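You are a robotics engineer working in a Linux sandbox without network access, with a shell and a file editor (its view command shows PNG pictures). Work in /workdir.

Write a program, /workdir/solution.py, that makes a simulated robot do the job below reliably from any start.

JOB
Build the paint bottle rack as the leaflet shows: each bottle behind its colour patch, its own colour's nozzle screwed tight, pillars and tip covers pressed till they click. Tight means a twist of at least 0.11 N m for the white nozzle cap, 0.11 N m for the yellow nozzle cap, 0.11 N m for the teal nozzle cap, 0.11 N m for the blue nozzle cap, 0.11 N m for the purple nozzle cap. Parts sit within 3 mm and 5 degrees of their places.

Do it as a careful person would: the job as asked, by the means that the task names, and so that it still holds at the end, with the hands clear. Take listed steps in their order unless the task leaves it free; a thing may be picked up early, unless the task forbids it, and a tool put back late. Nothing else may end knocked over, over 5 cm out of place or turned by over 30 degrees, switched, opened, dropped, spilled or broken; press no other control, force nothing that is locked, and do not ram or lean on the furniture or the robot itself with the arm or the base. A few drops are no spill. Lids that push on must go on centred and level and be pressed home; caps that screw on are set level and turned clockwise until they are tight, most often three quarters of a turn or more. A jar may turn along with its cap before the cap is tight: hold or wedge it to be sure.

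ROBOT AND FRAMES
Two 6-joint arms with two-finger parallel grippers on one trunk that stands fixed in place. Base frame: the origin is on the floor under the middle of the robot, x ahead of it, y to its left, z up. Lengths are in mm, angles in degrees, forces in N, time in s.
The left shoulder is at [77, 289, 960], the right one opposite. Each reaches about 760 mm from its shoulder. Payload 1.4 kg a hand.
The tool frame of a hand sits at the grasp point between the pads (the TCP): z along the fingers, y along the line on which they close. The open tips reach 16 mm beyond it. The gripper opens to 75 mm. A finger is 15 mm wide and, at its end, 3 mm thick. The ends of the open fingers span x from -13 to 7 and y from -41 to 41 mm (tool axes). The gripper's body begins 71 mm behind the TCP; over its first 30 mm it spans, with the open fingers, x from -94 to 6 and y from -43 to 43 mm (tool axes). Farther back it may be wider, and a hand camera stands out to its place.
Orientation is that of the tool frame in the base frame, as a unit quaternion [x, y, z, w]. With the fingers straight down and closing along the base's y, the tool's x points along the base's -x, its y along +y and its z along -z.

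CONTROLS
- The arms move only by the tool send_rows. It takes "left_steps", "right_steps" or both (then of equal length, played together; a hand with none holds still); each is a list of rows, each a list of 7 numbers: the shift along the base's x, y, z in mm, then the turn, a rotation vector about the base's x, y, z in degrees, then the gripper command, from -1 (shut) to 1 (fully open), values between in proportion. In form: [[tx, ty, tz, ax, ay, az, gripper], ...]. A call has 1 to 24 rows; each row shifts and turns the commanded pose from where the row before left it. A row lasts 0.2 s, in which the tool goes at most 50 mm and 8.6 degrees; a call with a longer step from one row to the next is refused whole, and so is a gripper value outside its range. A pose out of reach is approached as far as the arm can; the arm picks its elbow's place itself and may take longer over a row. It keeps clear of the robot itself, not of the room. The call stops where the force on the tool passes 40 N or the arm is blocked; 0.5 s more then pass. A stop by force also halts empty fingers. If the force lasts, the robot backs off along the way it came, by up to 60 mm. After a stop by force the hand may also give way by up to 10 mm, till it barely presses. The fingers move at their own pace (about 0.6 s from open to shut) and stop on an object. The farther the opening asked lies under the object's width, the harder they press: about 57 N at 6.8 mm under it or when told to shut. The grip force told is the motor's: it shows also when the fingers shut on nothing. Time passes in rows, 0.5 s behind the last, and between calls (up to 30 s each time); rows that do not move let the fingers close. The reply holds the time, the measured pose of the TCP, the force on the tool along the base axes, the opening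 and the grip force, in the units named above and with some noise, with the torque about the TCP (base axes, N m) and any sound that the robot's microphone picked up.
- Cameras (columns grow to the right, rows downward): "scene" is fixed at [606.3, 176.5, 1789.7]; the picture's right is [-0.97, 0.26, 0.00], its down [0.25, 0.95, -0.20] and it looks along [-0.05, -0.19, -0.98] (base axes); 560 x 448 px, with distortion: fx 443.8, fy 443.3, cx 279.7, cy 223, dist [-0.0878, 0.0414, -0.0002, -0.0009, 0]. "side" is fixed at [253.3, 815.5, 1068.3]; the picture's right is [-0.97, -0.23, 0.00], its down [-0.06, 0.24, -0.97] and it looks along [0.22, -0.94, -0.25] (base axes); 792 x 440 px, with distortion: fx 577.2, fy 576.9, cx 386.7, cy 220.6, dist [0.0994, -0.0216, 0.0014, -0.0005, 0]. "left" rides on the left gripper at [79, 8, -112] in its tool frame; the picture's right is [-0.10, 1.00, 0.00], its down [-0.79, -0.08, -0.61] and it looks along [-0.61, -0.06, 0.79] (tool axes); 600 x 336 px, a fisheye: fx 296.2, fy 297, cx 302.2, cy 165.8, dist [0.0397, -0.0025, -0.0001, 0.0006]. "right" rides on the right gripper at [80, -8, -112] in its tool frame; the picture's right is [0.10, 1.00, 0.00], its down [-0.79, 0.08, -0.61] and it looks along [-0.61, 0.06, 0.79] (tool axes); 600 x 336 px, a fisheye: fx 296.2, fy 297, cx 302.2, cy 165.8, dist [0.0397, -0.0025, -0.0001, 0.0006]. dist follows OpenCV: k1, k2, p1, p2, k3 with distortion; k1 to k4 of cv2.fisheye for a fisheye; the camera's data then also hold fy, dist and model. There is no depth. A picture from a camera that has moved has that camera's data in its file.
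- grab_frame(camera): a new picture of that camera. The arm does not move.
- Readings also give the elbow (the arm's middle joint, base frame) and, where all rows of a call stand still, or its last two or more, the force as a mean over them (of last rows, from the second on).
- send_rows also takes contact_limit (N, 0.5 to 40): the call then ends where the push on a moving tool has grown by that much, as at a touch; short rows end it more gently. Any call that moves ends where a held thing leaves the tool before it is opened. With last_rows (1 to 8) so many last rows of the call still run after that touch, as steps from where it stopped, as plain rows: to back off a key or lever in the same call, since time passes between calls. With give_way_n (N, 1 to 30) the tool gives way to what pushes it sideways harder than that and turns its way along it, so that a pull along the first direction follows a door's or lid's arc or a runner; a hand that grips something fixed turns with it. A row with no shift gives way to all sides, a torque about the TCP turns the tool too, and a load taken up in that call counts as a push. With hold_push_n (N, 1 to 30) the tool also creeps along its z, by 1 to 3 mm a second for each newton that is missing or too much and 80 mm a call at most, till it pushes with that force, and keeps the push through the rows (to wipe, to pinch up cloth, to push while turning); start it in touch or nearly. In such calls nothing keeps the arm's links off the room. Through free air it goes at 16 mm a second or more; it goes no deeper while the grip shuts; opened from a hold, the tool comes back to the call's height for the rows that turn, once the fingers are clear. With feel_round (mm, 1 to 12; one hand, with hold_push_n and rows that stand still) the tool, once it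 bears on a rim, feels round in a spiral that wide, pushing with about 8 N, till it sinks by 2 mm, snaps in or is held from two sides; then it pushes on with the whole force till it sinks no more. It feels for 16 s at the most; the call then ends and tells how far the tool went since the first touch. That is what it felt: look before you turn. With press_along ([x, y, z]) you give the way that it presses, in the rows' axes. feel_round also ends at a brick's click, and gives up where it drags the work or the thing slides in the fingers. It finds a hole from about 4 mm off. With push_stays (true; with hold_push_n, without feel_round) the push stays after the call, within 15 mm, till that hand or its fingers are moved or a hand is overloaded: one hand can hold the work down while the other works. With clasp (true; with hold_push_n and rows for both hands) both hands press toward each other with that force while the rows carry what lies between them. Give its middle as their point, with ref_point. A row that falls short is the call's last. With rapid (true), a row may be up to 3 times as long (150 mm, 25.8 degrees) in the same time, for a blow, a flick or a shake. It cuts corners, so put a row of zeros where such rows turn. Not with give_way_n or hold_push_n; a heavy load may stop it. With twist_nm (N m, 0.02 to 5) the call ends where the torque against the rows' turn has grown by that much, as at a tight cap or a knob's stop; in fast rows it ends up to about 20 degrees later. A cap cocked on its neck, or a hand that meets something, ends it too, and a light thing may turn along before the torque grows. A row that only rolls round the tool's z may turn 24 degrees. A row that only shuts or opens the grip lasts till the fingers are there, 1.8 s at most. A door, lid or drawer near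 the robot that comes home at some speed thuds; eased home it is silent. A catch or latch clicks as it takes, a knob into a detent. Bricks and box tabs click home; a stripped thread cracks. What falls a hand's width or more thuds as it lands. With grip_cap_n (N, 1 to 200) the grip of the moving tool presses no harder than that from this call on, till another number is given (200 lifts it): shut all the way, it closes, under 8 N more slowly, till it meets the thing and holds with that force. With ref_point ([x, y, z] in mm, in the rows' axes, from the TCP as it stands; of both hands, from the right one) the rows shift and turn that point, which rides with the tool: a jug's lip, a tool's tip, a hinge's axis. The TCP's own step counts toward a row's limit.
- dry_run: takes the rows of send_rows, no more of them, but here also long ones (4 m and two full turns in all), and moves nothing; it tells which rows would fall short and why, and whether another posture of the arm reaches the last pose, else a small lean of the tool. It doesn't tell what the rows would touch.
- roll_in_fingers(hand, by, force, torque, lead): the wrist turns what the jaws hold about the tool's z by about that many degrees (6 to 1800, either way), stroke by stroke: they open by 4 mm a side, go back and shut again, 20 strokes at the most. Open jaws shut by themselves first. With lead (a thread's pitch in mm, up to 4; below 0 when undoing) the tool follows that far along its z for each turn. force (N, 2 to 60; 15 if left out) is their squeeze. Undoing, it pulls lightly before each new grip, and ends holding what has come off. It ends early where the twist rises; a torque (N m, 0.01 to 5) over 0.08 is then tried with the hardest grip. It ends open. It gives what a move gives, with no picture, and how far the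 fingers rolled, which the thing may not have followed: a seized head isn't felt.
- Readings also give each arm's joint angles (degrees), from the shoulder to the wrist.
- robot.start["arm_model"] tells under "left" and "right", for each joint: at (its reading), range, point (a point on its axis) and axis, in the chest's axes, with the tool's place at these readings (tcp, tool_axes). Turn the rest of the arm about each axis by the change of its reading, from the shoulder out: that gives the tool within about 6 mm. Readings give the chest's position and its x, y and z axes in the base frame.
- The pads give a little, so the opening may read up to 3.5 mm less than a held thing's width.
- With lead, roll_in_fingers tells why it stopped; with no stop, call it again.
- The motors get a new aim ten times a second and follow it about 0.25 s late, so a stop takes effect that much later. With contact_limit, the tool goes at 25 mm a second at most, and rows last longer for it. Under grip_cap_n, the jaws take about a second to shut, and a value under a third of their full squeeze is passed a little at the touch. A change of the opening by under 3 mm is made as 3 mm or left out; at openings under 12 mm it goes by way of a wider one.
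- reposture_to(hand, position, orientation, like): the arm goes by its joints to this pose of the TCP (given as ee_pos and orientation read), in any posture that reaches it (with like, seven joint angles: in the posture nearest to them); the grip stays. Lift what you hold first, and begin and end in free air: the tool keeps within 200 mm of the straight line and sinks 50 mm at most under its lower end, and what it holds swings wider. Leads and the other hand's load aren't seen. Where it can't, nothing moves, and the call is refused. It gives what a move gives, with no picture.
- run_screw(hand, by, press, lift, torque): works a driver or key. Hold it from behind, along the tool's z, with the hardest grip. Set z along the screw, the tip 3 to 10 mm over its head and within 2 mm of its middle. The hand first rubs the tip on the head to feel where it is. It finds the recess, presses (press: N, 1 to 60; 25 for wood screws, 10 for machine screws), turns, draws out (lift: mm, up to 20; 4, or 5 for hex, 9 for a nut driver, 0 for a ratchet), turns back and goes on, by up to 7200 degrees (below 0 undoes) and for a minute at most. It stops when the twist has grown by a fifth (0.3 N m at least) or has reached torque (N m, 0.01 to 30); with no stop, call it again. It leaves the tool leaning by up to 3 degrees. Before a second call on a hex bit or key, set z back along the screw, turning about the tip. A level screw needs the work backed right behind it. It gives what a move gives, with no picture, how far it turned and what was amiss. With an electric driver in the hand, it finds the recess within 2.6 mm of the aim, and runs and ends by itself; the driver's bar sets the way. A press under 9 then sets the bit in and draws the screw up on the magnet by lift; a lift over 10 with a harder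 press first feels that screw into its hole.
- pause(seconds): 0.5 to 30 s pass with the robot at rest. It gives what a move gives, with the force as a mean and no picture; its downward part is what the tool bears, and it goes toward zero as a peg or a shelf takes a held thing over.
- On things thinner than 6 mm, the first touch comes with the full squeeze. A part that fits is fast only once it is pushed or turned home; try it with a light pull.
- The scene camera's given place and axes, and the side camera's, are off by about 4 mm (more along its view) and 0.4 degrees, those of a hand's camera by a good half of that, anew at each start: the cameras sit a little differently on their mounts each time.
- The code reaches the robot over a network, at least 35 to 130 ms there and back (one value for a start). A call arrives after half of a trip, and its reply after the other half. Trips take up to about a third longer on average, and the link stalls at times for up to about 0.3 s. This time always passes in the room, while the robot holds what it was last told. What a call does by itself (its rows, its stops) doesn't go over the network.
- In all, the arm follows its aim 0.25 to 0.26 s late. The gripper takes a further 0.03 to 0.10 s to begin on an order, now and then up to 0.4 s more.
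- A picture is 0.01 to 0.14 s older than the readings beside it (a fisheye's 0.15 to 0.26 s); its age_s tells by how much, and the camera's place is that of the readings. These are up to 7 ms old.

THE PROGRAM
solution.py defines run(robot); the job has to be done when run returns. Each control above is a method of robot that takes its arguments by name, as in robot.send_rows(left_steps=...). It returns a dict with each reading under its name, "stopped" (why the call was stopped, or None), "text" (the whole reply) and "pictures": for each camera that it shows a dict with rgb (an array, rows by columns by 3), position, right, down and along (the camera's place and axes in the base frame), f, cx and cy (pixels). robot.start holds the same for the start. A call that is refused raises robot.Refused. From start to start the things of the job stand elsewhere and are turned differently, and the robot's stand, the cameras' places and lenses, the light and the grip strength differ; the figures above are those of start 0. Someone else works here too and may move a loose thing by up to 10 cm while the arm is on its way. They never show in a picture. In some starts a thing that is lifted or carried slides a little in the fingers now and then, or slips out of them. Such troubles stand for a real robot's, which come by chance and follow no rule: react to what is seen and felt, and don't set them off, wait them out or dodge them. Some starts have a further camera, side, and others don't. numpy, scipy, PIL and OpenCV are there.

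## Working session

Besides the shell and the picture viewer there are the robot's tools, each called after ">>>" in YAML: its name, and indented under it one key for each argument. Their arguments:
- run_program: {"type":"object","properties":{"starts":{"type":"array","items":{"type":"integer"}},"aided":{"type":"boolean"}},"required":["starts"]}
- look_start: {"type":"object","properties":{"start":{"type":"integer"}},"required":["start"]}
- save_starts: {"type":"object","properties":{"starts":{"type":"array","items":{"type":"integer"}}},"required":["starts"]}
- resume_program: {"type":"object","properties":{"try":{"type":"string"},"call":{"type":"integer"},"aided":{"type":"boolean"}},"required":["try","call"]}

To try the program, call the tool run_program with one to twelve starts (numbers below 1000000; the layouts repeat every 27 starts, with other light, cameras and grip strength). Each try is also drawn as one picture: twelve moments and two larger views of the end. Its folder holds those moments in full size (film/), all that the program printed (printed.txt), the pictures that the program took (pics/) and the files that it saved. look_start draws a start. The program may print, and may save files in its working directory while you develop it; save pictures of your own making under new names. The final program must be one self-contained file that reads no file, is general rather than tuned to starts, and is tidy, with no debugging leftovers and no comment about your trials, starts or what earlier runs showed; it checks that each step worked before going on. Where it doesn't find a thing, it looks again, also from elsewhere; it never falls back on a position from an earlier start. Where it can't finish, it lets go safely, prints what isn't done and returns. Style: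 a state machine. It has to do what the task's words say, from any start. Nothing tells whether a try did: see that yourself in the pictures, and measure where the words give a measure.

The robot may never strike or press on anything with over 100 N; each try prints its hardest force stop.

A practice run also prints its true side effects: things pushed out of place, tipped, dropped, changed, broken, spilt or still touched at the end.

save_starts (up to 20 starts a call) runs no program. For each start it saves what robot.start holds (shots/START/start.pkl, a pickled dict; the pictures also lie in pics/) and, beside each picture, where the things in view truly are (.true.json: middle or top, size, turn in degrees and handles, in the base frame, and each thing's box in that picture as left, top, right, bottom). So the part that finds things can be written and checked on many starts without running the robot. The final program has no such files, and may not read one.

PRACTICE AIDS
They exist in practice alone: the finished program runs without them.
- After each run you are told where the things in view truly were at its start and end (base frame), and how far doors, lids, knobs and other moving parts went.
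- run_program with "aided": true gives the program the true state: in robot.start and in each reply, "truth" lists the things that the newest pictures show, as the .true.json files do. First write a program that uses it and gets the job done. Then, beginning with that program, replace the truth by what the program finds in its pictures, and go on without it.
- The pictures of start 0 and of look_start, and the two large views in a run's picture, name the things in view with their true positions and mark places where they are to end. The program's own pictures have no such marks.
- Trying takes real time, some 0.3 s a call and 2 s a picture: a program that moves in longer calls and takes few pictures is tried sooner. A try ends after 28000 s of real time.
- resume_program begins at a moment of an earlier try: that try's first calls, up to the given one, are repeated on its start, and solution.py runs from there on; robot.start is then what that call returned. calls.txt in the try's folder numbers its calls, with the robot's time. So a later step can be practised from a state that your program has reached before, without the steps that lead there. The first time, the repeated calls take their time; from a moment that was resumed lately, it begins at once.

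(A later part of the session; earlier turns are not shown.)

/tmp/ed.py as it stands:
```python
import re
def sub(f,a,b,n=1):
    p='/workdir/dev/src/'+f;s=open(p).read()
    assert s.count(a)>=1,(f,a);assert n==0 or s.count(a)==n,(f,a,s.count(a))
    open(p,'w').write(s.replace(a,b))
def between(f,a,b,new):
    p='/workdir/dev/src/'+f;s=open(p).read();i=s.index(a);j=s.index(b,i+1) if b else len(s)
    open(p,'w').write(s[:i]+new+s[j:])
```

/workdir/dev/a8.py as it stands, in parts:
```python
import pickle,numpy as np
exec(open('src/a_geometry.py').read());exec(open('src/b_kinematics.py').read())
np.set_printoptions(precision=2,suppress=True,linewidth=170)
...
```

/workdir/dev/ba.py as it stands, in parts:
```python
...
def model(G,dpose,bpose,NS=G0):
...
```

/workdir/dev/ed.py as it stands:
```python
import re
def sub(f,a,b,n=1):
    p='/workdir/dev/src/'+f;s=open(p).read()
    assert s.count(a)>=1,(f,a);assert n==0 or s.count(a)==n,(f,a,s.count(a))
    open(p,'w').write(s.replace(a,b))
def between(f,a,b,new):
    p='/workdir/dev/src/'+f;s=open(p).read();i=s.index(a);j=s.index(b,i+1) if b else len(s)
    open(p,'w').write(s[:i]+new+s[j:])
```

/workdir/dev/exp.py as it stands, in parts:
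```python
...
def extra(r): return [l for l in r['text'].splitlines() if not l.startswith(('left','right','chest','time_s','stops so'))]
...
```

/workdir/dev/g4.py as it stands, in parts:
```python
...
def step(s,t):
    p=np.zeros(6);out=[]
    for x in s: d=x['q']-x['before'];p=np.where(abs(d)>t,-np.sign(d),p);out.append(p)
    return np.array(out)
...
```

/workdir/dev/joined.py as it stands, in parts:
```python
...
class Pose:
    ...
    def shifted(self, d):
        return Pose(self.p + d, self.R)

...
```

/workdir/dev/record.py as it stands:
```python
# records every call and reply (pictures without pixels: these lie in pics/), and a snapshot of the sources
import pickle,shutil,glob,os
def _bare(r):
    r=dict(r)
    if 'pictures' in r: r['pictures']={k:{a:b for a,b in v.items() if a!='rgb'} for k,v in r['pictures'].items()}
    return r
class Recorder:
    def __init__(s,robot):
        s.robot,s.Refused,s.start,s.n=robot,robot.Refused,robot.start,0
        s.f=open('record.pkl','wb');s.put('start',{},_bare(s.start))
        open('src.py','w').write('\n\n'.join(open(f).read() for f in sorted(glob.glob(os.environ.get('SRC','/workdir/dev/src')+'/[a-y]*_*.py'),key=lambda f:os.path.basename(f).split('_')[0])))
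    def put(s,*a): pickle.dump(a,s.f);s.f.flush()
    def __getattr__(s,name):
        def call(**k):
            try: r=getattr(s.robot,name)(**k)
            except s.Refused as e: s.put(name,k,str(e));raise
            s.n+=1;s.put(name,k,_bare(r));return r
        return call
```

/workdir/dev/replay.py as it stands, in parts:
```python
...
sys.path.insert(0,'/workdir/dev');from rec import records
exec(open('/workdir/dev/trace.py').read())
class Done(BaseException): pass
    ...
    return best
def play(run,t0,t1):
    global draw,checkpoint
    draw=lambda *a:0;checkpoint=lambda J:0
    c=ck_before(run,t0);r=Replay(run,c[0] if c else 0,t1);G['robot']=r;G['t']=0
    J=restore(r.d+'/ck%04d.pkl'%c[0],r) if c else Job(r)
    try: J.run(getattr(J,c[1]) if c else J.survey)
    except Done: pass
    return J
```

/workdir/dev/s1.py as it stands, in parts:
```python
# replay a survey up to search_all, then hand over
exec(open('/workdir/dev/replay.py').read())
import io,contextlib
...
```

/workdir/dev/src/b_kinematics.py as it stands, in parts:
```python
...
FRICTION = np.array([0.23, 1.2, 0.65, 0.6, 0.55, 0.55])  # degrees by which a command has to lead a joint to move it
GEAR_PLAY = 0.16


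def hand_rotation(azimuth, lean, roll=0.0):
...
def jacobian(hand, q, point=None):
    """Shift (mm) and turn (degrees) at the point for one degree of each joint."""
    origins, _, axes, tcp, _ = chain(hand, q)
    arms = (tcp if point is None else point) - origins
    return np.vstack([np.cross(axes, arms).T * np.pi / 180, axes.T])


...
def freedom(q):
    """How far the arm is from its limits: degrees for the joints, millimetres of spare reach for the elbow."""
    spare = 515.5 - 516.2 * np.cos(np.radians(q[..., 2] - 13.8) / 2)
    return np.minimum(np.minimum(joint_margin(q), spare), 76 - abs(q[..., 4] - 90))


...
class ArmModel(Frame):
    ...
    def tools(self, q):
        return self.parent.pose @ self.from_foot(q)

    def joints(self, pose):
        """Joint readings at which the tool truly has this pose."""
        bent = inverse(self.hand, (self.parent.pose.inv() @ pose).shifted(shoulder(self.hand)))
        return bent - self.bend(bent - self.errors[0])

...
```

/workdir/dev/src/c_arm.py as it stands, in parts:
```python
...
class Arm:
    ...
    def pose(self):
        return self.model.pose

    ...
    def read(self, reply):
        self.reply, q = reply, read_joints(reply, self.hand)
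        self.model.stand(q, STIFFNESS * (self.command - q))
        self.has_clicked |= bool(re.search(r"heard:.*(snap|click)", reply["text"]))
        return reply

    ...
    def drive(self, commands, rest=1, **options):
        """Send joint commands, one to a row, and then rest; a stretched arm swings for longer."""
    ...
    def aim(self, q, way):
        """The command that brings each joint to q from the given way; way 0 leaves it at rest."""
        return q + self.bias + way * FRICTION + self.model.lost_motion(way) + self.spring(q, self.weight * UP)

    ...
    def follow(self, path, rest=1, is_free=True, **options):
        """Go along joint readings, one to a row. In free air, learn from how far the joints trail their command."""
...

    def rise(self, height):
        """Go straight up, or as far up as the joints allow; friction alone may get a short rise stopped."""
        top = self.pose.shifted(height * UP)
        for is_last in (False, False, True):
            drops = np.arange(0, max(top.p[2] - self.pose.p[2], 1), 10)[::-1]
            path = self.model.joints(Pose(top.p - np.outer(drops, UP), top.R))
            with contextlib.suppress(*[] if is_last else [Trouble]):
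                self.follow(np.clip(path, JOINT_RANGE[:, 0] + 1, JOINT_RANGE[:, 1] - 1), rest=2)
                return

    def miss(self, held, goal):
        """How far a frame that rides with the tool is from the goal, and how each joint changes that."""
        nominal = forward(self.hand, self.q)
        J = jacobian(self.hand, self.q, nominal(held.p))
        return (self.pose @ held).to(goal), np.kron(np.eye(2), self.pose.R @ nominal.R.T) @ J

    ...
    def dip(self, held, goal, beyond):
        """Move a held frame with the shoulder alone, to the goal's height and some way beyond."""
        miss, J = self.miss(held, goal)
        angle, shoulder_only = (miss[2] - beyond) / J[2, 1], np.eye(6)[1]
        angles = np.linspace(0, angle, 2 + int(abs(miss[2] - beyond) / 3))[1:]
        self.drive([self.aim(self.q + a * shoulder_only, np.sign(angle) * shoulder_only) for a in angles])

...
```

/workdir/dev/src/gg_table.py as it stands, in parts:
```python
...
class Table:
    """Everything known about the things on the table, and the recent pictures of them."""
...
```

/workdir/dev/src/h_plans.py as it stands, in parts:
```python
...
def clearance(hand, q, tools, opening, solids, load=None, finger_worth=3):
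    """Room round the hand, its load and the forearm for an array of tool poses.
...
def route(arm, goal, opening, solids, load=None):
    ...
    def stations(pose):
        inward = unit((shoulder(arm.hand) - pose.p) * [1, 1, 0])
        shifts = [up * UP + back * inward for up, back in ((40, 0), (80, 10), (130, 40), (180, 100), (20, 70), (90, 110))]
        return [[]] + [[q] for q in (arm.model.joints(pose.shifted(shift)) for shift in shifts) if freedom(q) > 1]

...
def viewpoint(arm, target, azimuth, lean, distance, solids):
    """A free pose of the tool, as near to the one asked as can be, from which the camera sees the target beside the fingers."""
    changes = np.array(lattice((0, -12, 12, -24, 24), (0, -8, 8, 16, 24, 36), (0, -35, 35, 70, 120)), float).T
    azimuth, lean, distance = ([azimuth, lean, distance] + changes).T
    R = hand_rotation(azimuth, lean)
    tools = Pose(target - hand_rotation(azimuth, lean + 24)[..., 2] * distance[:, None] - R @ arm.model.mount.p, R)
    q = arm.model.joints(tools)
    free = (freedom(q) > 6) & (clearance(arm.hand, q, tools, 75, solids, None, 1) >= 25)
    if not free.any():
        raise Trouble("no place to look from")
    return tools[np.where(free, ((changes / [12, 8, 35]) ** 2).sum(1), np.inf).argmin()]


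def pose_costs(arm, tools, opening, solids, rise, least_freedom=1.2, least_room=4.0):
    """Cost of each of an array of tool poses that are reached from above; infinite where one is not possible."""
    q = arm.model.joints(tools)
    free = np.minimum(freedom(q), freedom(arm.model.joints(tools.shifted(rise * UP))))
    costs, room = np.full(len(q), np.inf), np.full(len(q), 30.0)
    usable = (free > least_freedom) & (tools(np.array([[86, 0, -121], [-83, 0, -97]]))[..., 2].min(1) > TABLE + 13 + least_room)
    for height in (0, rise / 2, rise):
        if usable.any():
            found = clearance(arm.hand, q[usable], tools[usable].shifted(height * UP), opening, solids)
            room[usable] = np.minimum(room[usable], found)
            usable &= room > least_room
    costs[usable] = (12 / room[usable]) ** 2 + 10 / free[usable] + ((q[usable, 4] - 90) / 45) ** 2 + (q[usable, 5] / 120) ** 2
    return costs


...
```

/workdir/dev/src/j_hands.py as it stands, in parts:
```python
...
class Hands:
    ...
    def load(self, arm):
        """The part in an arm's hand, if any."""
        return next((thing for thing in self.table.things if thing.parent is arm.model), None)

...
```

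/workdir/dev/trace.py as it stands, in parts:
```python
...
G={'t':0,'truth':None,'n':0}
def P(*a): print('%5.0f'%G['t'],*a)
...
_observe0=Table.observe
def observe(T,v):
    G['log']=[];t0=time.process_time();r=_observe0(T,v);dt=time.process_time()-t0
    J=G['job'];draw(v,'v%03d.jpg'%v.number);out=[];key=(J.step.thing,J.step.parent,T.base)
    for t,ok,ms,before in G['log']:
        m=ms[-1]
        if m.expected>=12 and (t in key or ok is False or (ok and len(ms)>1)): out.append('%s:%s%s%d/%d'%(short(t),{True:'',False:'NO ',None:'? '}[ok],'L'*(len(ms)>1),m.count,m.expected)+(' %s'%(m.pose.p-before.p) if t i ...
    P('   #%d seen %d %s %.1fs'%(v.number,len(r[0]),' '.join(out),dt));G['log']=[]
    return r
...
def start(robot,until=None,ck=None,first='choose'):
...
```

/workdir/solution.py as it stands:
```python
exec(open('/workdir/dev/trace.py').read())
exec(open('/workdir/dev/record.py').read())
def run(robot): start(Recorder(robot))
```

View /workdir/dev/v/m.png

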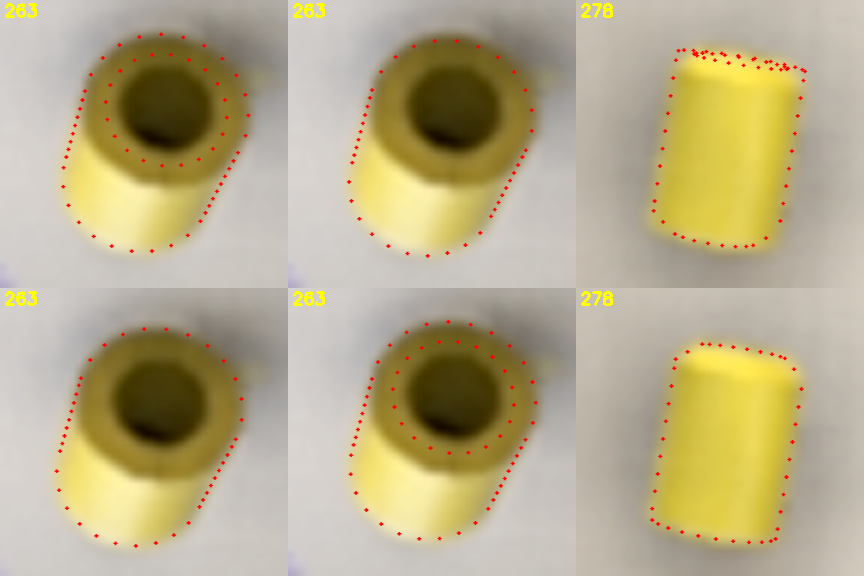

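```bash
cd /workdir; python - <<'EOF'
p='/workdir/dev/trace.py';s=open(p).read()
s=s.replace("""    P('   #%d seen""","""    dump_view(J,v)
    P('   #%d seen""")
s=s.replace("def observe(T,v):","""def dump_view(J,v):
    pp=lambda p:(p.p,p.R);T=J.table
    d=dict(n=v.number,t=G['t'],state=G.get('state'),step=str(J.step.thing),pose=pp(v.pose),arms=[(pp(s.pose),s.half,s.is_round) for s in v.arms],rest=[(pp(s.pose),s.half,s.is_round) for s in T.deck_rest],
           hulls=G.get('hulls'),things=[(t.kind.name,t.colour,t.known,pp(t.pose),'held' if t.is_held else 'loose' if t.parent is None else 'fitted',t.seen_in==v.number,t is J.step.thing) for t in T.things])
    with open(G.get('dump','views.pkl'),'ab') as f: pickle.dump(d,f)
_add_view=Table.add_view
def add_view(T,picture,camera,arms,hulls=()):
    G['hulls']=list(hulls);return _add_view(T,picture,camera,arms,G['hulls'])
Table.add_view=add_view
def observe(T,v):""")
open(p,'w').write(s)
p='/workdir/dev/replay.py';s=open(p).read()
s=s.replace("def play(run,t0,t1):\n    global draw,checkpoint\n","G['dump']='/dev/null'\ndef play(run,t0,t1):\n    global draw,checkpoint\n")
open(p,'w').write(s)
EOF
rm -rf dev/old/src_033; cp -r dev/src dev/old/src_033
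cat > dev/dumpviews.py <<'EOF'
exec(open('/workdir/dev/replay.py').read())
for run in sys.argv[1:]:
    G['dump']='/workdir/runs/%s/views.pkl'%run
    if os.path.exists(G['dump']): os.remove(G['dump'])
    play(run,-1,1e9 if not run.endswith('63') else 900)
EOF
(SRC=/workdir/dev/old/src_033 OMP_NUM_THREADS=1 python dev/dumpviews.py 033_start55 033_start58 033_start60 033_start66 033_start68 033_start77 033_start80 > /tmp/dump.log 2>&1 &) ; cat > /tmp/e3.py <<'EOF'
exec(open('/workdir/dev/ed.py').read())
between('c_arm.py','    def rise(self','    def miss(self','''    def rise(self, height):
        """Go straight up, and on with the shoulder alone where the arm is too short; friction alone may get a short rise stopped."""
        top = self.pose.shifted(height * UP)
        for is_last in (False, False, True):
            path = [self.q]
            for drop in np.arange(0, max(top.p[2] - self.pose.p[2], 1), 10)[::-1]:
                q, last = self.model.joints(top.shifted(-drop * UP)), path[-1]
                if freedom(q) < min(freedom(last), 5):
                    q = last + SHOULDER * (top.p[2] - drop - self.model.tools(last).p[2]) / jacobian(self.hand, last)[2, 1]
                path.append(q)
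            with contextlib.suppress(*[] if is_last else [Trouble]):
                self.follow(path[1:], rest=2)
                return

''')
sub('c_arm.py','''        angle, shoulder_only = (miss[2] - beyond) / J[2, 1], np.eye(6)[1]
        angles = np.linspace(0, angle, 2 + int(abs(miss[2] - beyond) / 3))[1:]
        self.drive([self.aim(self.q + a * shoulder_only, np.sign(angle) * shoulder_only) for a in angles])''','''        angles = np.linspace(0, (miss[2] - beyond) / J[2, 1], 2 + int(abs(miss[2] - beyond) / 3))[1:]
        self.drive([self.aim(self.q + angle * SHOULDER, np.sign(angle) * SHOULDER) for angle in angles])''')
sub('b_kinematics.py','GEAR_PLAY = 0.16\n','GEAR_PLAY = 0.16\nSHOULDER = np.eye(6)[1]\n')
sub('h_plans.py','''    q = arm.model.joints(tools)
    free = np.minimum(freedom(q), freedom(arm.model.joints(tools.shifted(rise * UP))))
''','''    q, above = arm.model.joints(tools), arm.model.joints(tools.shifted(rise * UP))
    free, stretch = np.minimum(freedom(q), freedom(above)), np.maximum(38 - np.minimum(q, above)[:, 2], 0)
''')
sub('h_plans.py','''+ (q[usable, 5] / 120) ** 2
    return costs
''','''+ (q[usable, 5] / 120) ** 2
    return costs + (stretch / 3) ** 2
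''')
sub('h_plans.py','''    """Cost of each of an array of tool poses that are reached from above; infinite where one is not possible."""''','''    """Cost of each of an array of tool poses that are reached from above; infinite where one is not possible.

    A nearly straight arm may start to swing, so it costs extra.
    """''')
sub('h_plans.py','free = (freedom(q) > 6) & (clearance(arm.hand, q, tools, 75','free = (freedom(q) > 9) & (clearance(arm.hand, q, tools, 75')
sub('h_plans.py','for shift in shifts) if freedom(q) > 1]','for shift in shifts) if freedom(q) > 3]')
EOF
python /tmp/e3.py; for s in 55 80; do n=$(grep -n "has slipped" runs/033_start$s/log.txt | head -1 | cut -d: -f1); sed -n "$((n-9)),$((n+22))p" runs/033_start$s/log.txt | grep -v "RECOVER\|TROUBLE\|CHOOSE" | sed 's/  */ /g' | cut -c1-130; echo; done
```

```text
 725 plan_leg teal bottle left -67/22 0/22 hold84 last=True cost 10 to [485. 74. 742.] 0.2s
 725 TAKE teal bottle cpu 124 
 734 #85 seen 12 bas:131/139 [ 0.3 0.3 -0. ] tbot:L68/89 [0.2 2.1 0.1] pil:L12/21 0.2s
 743 line_up [ -7. -3.1 -11.5 -0.9 1.5 -0. ]
 745 lower [ 1.1 0.1 0. 0.2 -1.2 0. ]
 746 set_opening 0 -> 38.7 29.8N
 748 read ['stopped in row 6 (left hand): the held thing left the tool; the commanded pose is now the measured one']
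 750 resync left
take: the teal bottle has slipped from the fingers
 753 set_opening 10 -> 10.1 0.1N
 755 #86 seen 19 bas:104/140 [ 0. -0. 0.] 0.2s
 755 FIND teal bottle cpu 125 
 755 search teal bottle True (array([284., 369., 774.]), np.float64(1.0)) 1.4s
 755 #87 seen 20 bas:112/140 [ 0. -0. 0.] bbot:L74/107 tbot:93/130 [ 0.2 0. -0. ] 0.2s
 755 plan_leg teal bottle left 23/15 0/14 hold80 last=True cost 10 to [485. 74. 743.] 0.2s
 755 TAKE teal bottle cpu 127 
 764 #88 seen 7 bas:75/75 [-0.1 0.1 -0.2] dec:L34/55 tbot:? L68/107 0.1s
 764 search teal bottle True (array([288., 368., 774.]), np.float64(1.0)) 0.4s
 768 line_up [ -7.8 -1.1 -11.4 0.4 1.7 -0.2]
 770 lower [ 0.1 1.1 0. 1.1 -1. -0.3]
 771 set_opening 0 -> 38.7 29.3N
 776 #89 seen 8 bas:94/95 [ 0. 0. -0.] tbot:76/100 [-0.6 0.5 -0.9] 0.1s
 776 FIT teal bottle cpu 127 
 784 #90 seen 14 bas:52/53 [1.6 0.3 0.3] tbot:71/100 [-0. 0.1 -0. ] wbot:L54/67 wcov:L41/61 0.2s
 784 see_load off [-4.5 -0.3 63.2]
 796 line_up [-2.5 0.9 -5.8 0.2 0.4 0. ]
 796 #91 seen 13 bas:38/38 [-0.5 -0.5 -0. ] tbot:72/100 [ 0. 0.1 -0. ] wcov:L43/61 0.2s
 796 see_load off [ 2.9 -0.1 55.8]

 722 plan_leg yellow bottle left -26/22 0/22 hold84 last=True cost 9 to [533. 128. 743.] 0.2s
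 722 TAKE yellow bottle cpu 136 
 728 #86 seen 17 bas:153/156 [0.8 0.2 0.5] pbot:L29/56 bbot:L78/103 ybot:68/88 [-0.7 0.7 0. ] tcov:L28/41 wcov:L40/56 0.2s
 731 line_up [ -5.6 -0.5 -11.9 -0.2 1.5 0.1]
 734 lower [-0.7 -0.3 -1. -0. -0.2 0.1]
 736 set_opening 0 -> 38.6 28.3N
 738 read ['stopped in row 6 (left hand): the held thing left the tool; the commanded pose is now the measured one']
 740 resync left
take: the yellow bottle has slipped from the fingers
 743 set_opening 10 -> 10.0 0.1N
 745 #87 seen 18 bas:141/141 [-0. 0. -0.] 0.2s
 745 FIND yellow bottle cpu 136 
 745 search yellow bottle False 1.8s
 753 #88 seen 7 bas:115/116 [-1.1 -0.3 -0.6] pbot:L47/66 tbot:L52/78 0.1s
 758 #89 seen 12 bas:20/20 [ 0.1 0.2 -0.2] pbot:L89/130 bcap:L68/100 wcap:L64/104 0.2s
 758 search yellow bottle True (array([422., 306., 774.]), np.float64(1.0)) 3.2s
 758 #90 seen 20 bas:141/141 [-0. 0. 0.] pbot:L16/16 tbot:L73/96 ybot:112/112 [0.2 0.1 0. ] 0.3s
 758 plan_leg yellow bottle left 65/29 0/29 hold88 last=True cost 9 to [533. 128. 743.] 0.2s
 758 TAKE yellow bottle cpu 142 
 769 #91 seen 7 pbot:L41/55 tbot:L79/98 ybot:L52/81 [-0.1 -1.3 0.1] 0.2s
 772 line_up [ -4.7 0.7 -10.9 0. 0.6 -0.3]
 773 lower [ 0.7 0.3 0.9 -0.1 -1.3 -0.3]
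 775 set_opening 0 -> 38.6 28.6N
 779 #92 seen 7 bbot:L95/130 tbot:L65/80 ybot:68/97 [ 1.4 0.5 -0.4] 0.1s
 779 FIT yellow bottle cpu 143 
 786 #93 seen 10 bas:44/44 [-0.1 0.4 -0.3] ybot:63/97 [ 0. -0.1 -0. ] 0.1s
 786 see_load off [-3.2 -0. 65.9]
 794 line_up [-1.9 0.5 -4.9 -0.2 -0.2 0. ]
```

```bash
cd /workdir; ls runs/*/record.pkl | sed 's/runs.//; s/.record.pkl//' | tr '\n' ' '; echo; ls runs | cut -c1-3 | uniq -c | awk '{printf "%s:%s ",$2,$1}'; echo; ls shots | tr '\n' ' '; ls shots/9 shots/9/pics; python -c "
import json,glob
f=glob.glob('/workdir/shots/9/pics/*scene*.true.json')[0];d=json.load(open(f));print(type(d),len(d));print(str(d)[:600])"; ls -la runs/033*/views.pkl
```

```text
029_start1 029_start2 029_start3 030_start1 031_start27 031_start31 031_start33 031_start36 031_start39 031_start41 031_start50 031_start53 033_start55 033_start58 033_start60 033_start63 033_start66 033_start68 033_start77 033_start80 
003:1 005:1 006:1 007:3 008:1 009:1 010:1 011:1 012:1 013:2 014:1 015:1 016:3 017:1 018:1 019:1 020:1 021:1 022:1 023:1 025:1 026:12 027:1 028:1 029:3 030:1 031:8 032:1 033:8 034:1 
0 1 10 1000 11 12 13 14 15 16 17 18 19 2 20 21 22 23 24 25 26 27 28 3 4 5 54 6 7 8 9 shots/9:
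pics
start.pkl

shots/9/pics:
000_left.json
000_left.png
000_left.true.json
000_right.json
000_right.png
000_right.true.json
000_scene.json
000_scene.png
000_scene.true.json
000_side.json
000_side.png
000_side.true.json
<class 'dict'> 2
{'time_s': 0.0, 'things': [{'name': 'rack deck', 'centre': [390.0, 59.0, 738.0], 'size': [348.0, 58.0, 8.0], 'yaw': -89.0, 'tilt': 0, 'foot_top_z': [734.0, 742.0], 'box': [217, 164, 322, 252]}, {'name': 'white square bottle', 'centre': [372.0, 301.0, 774.0], 'size': [40.0, 40.0, 109.0], 'yaw': -5.0, 'tilt': 0, 'foot_top_z': [720.0, 829.0], 'box': [312, 125, 332, 165]}, {'name': 'yellow square bottle', 'centre': [602.0, 378.0, 774.0], 'size': [40.0, 40.0, 109.0], 'yaw': -123.0, 'tilt': 0, 'foot_top_z': [720.0, 829.0], 'box': [400, 140, 424, 181]}, {'name': 'teal square bottle', 'centre': [456.0
-rw-r--r-- 1 agent agent 183156 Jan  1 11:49 runs/033_start55/views.pkl
```

```bash
cd /workdir; cat dev/build.py | head -20; cat > dev/mkdev.py <<'EOF'
# builds solution.py = sources + tracing + recording, in one file; argv[1] = 'survey' stops after the survey pictures
import glob,os,sys,shutil
files=sorted(glob.glob('/workdir/dev/src/[a-y]*_*.py'),key=lambda f:os.path.basename(f).split('_')[0])
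src='\n\n'.join(open(f).read() for f in files)
tr=''.join(l for l in open('/workdir/dev/trace.py') if not l.startswith('for f in sorted(glob.glob(os.environ'))
rec=''.join(l for l in open('/workdir/dev/record.py') if "open('src.py'" not in l)
extra=''
if sys.argv[1:]==['survey']: extra="def _stop(T): raise RuntimeError('survey only')\nTable.search_all=_stop\n"
open('/workdir/solution.py','w').write(src+'\n\n'+tr+'\n'+rec+'\n'+extra+'def run(robot): start(Recorder(robot))\n')
n=max(int(d[:3]) for d in os.listdir('/workdir/runs'))+1
shutil.rmtree('/workdir/dev/old/src_%03d'%n,ignore_errors=True);shutil.copytree('/workdir/dev/src','/workdir/dev/old/src_%03d'%n);print('for run',n)
EOF
python dev/mkdev.py survey; python -c "import solution"
```

```text
# joins the sources into one file and lists undefined or unused names
import glob,os,ast,builtins,symtable,sys,re
files=sorted(glob.glob('/workdir/dev/src/[a-y]*_*.py'),key=lambda f:os.path.basename(f).split('_')[0])
text='\n\n\n'.join(open(f).read().strip('\n') for f in files)+'\n'
out=sys.argv[1] if len(sys.argv)>1 else '/workdir/dev/joined.py'
open(out,'w').write(text)
top=symtable.symtable(text,'s','exec');defined={s.get_name() for s in top.get_symbols() if s.is_assigned() or s.is_imported() or s.is_namespace()}
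def walk(t):
    for s in t.get_symbols():
        n=s.get_name()
        if s.is_global() and s.is_referenced() and n not in defined and not hasattr(builtins,n): print('undefined',n,'in',t.get_name())
        if t.get_type()=='function' and s.is_local() and not s.is_referenced() and not n.startswith('_') and n not in('self','.0') and not any(n in [x.get_name() for x in c.get_symbols()] for c in t.get_children()): print('unused local',n,'in',t.get_name())
    for c in t.get_children(): walk(c)
walk(top)
tree=ast.parse(text)
loads={n.id for n in ast.walk(tree) if isinstance(n,ast.Name) and isinstance(n.ctx,ast.Load)}|{n.attr for n in ast.walk(tree) if isinstance(n,ast.Attribute) and isinstance(n.ctx,ast.Load)}
stores={n.attr for n in ast.walk(tree) if isinstance(n,ast.Attribute) and isinstance(n.ctx,ast.Store)}|{n.name for n in ast.walk(tree) if isinstance(n,ast.FunctionDef)}|defined
print('unused:',sorted(n for n in stores-loads if not n.startswith('__') and n!='run'))
own={n.attr for n in ast.walk(tree) if isinstance(n,ast.Attribute) and isinstance(n.ctx,ast.Load)}-stores-{t.id for c in ast.walk(tree) if isinstance(c,ast.ClassDef) for a in c.body if isinstance(a,ast.Assign) for t in a.targets}
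import numpy as np,cv2,itertools,contextlib,copy
for run 35
```

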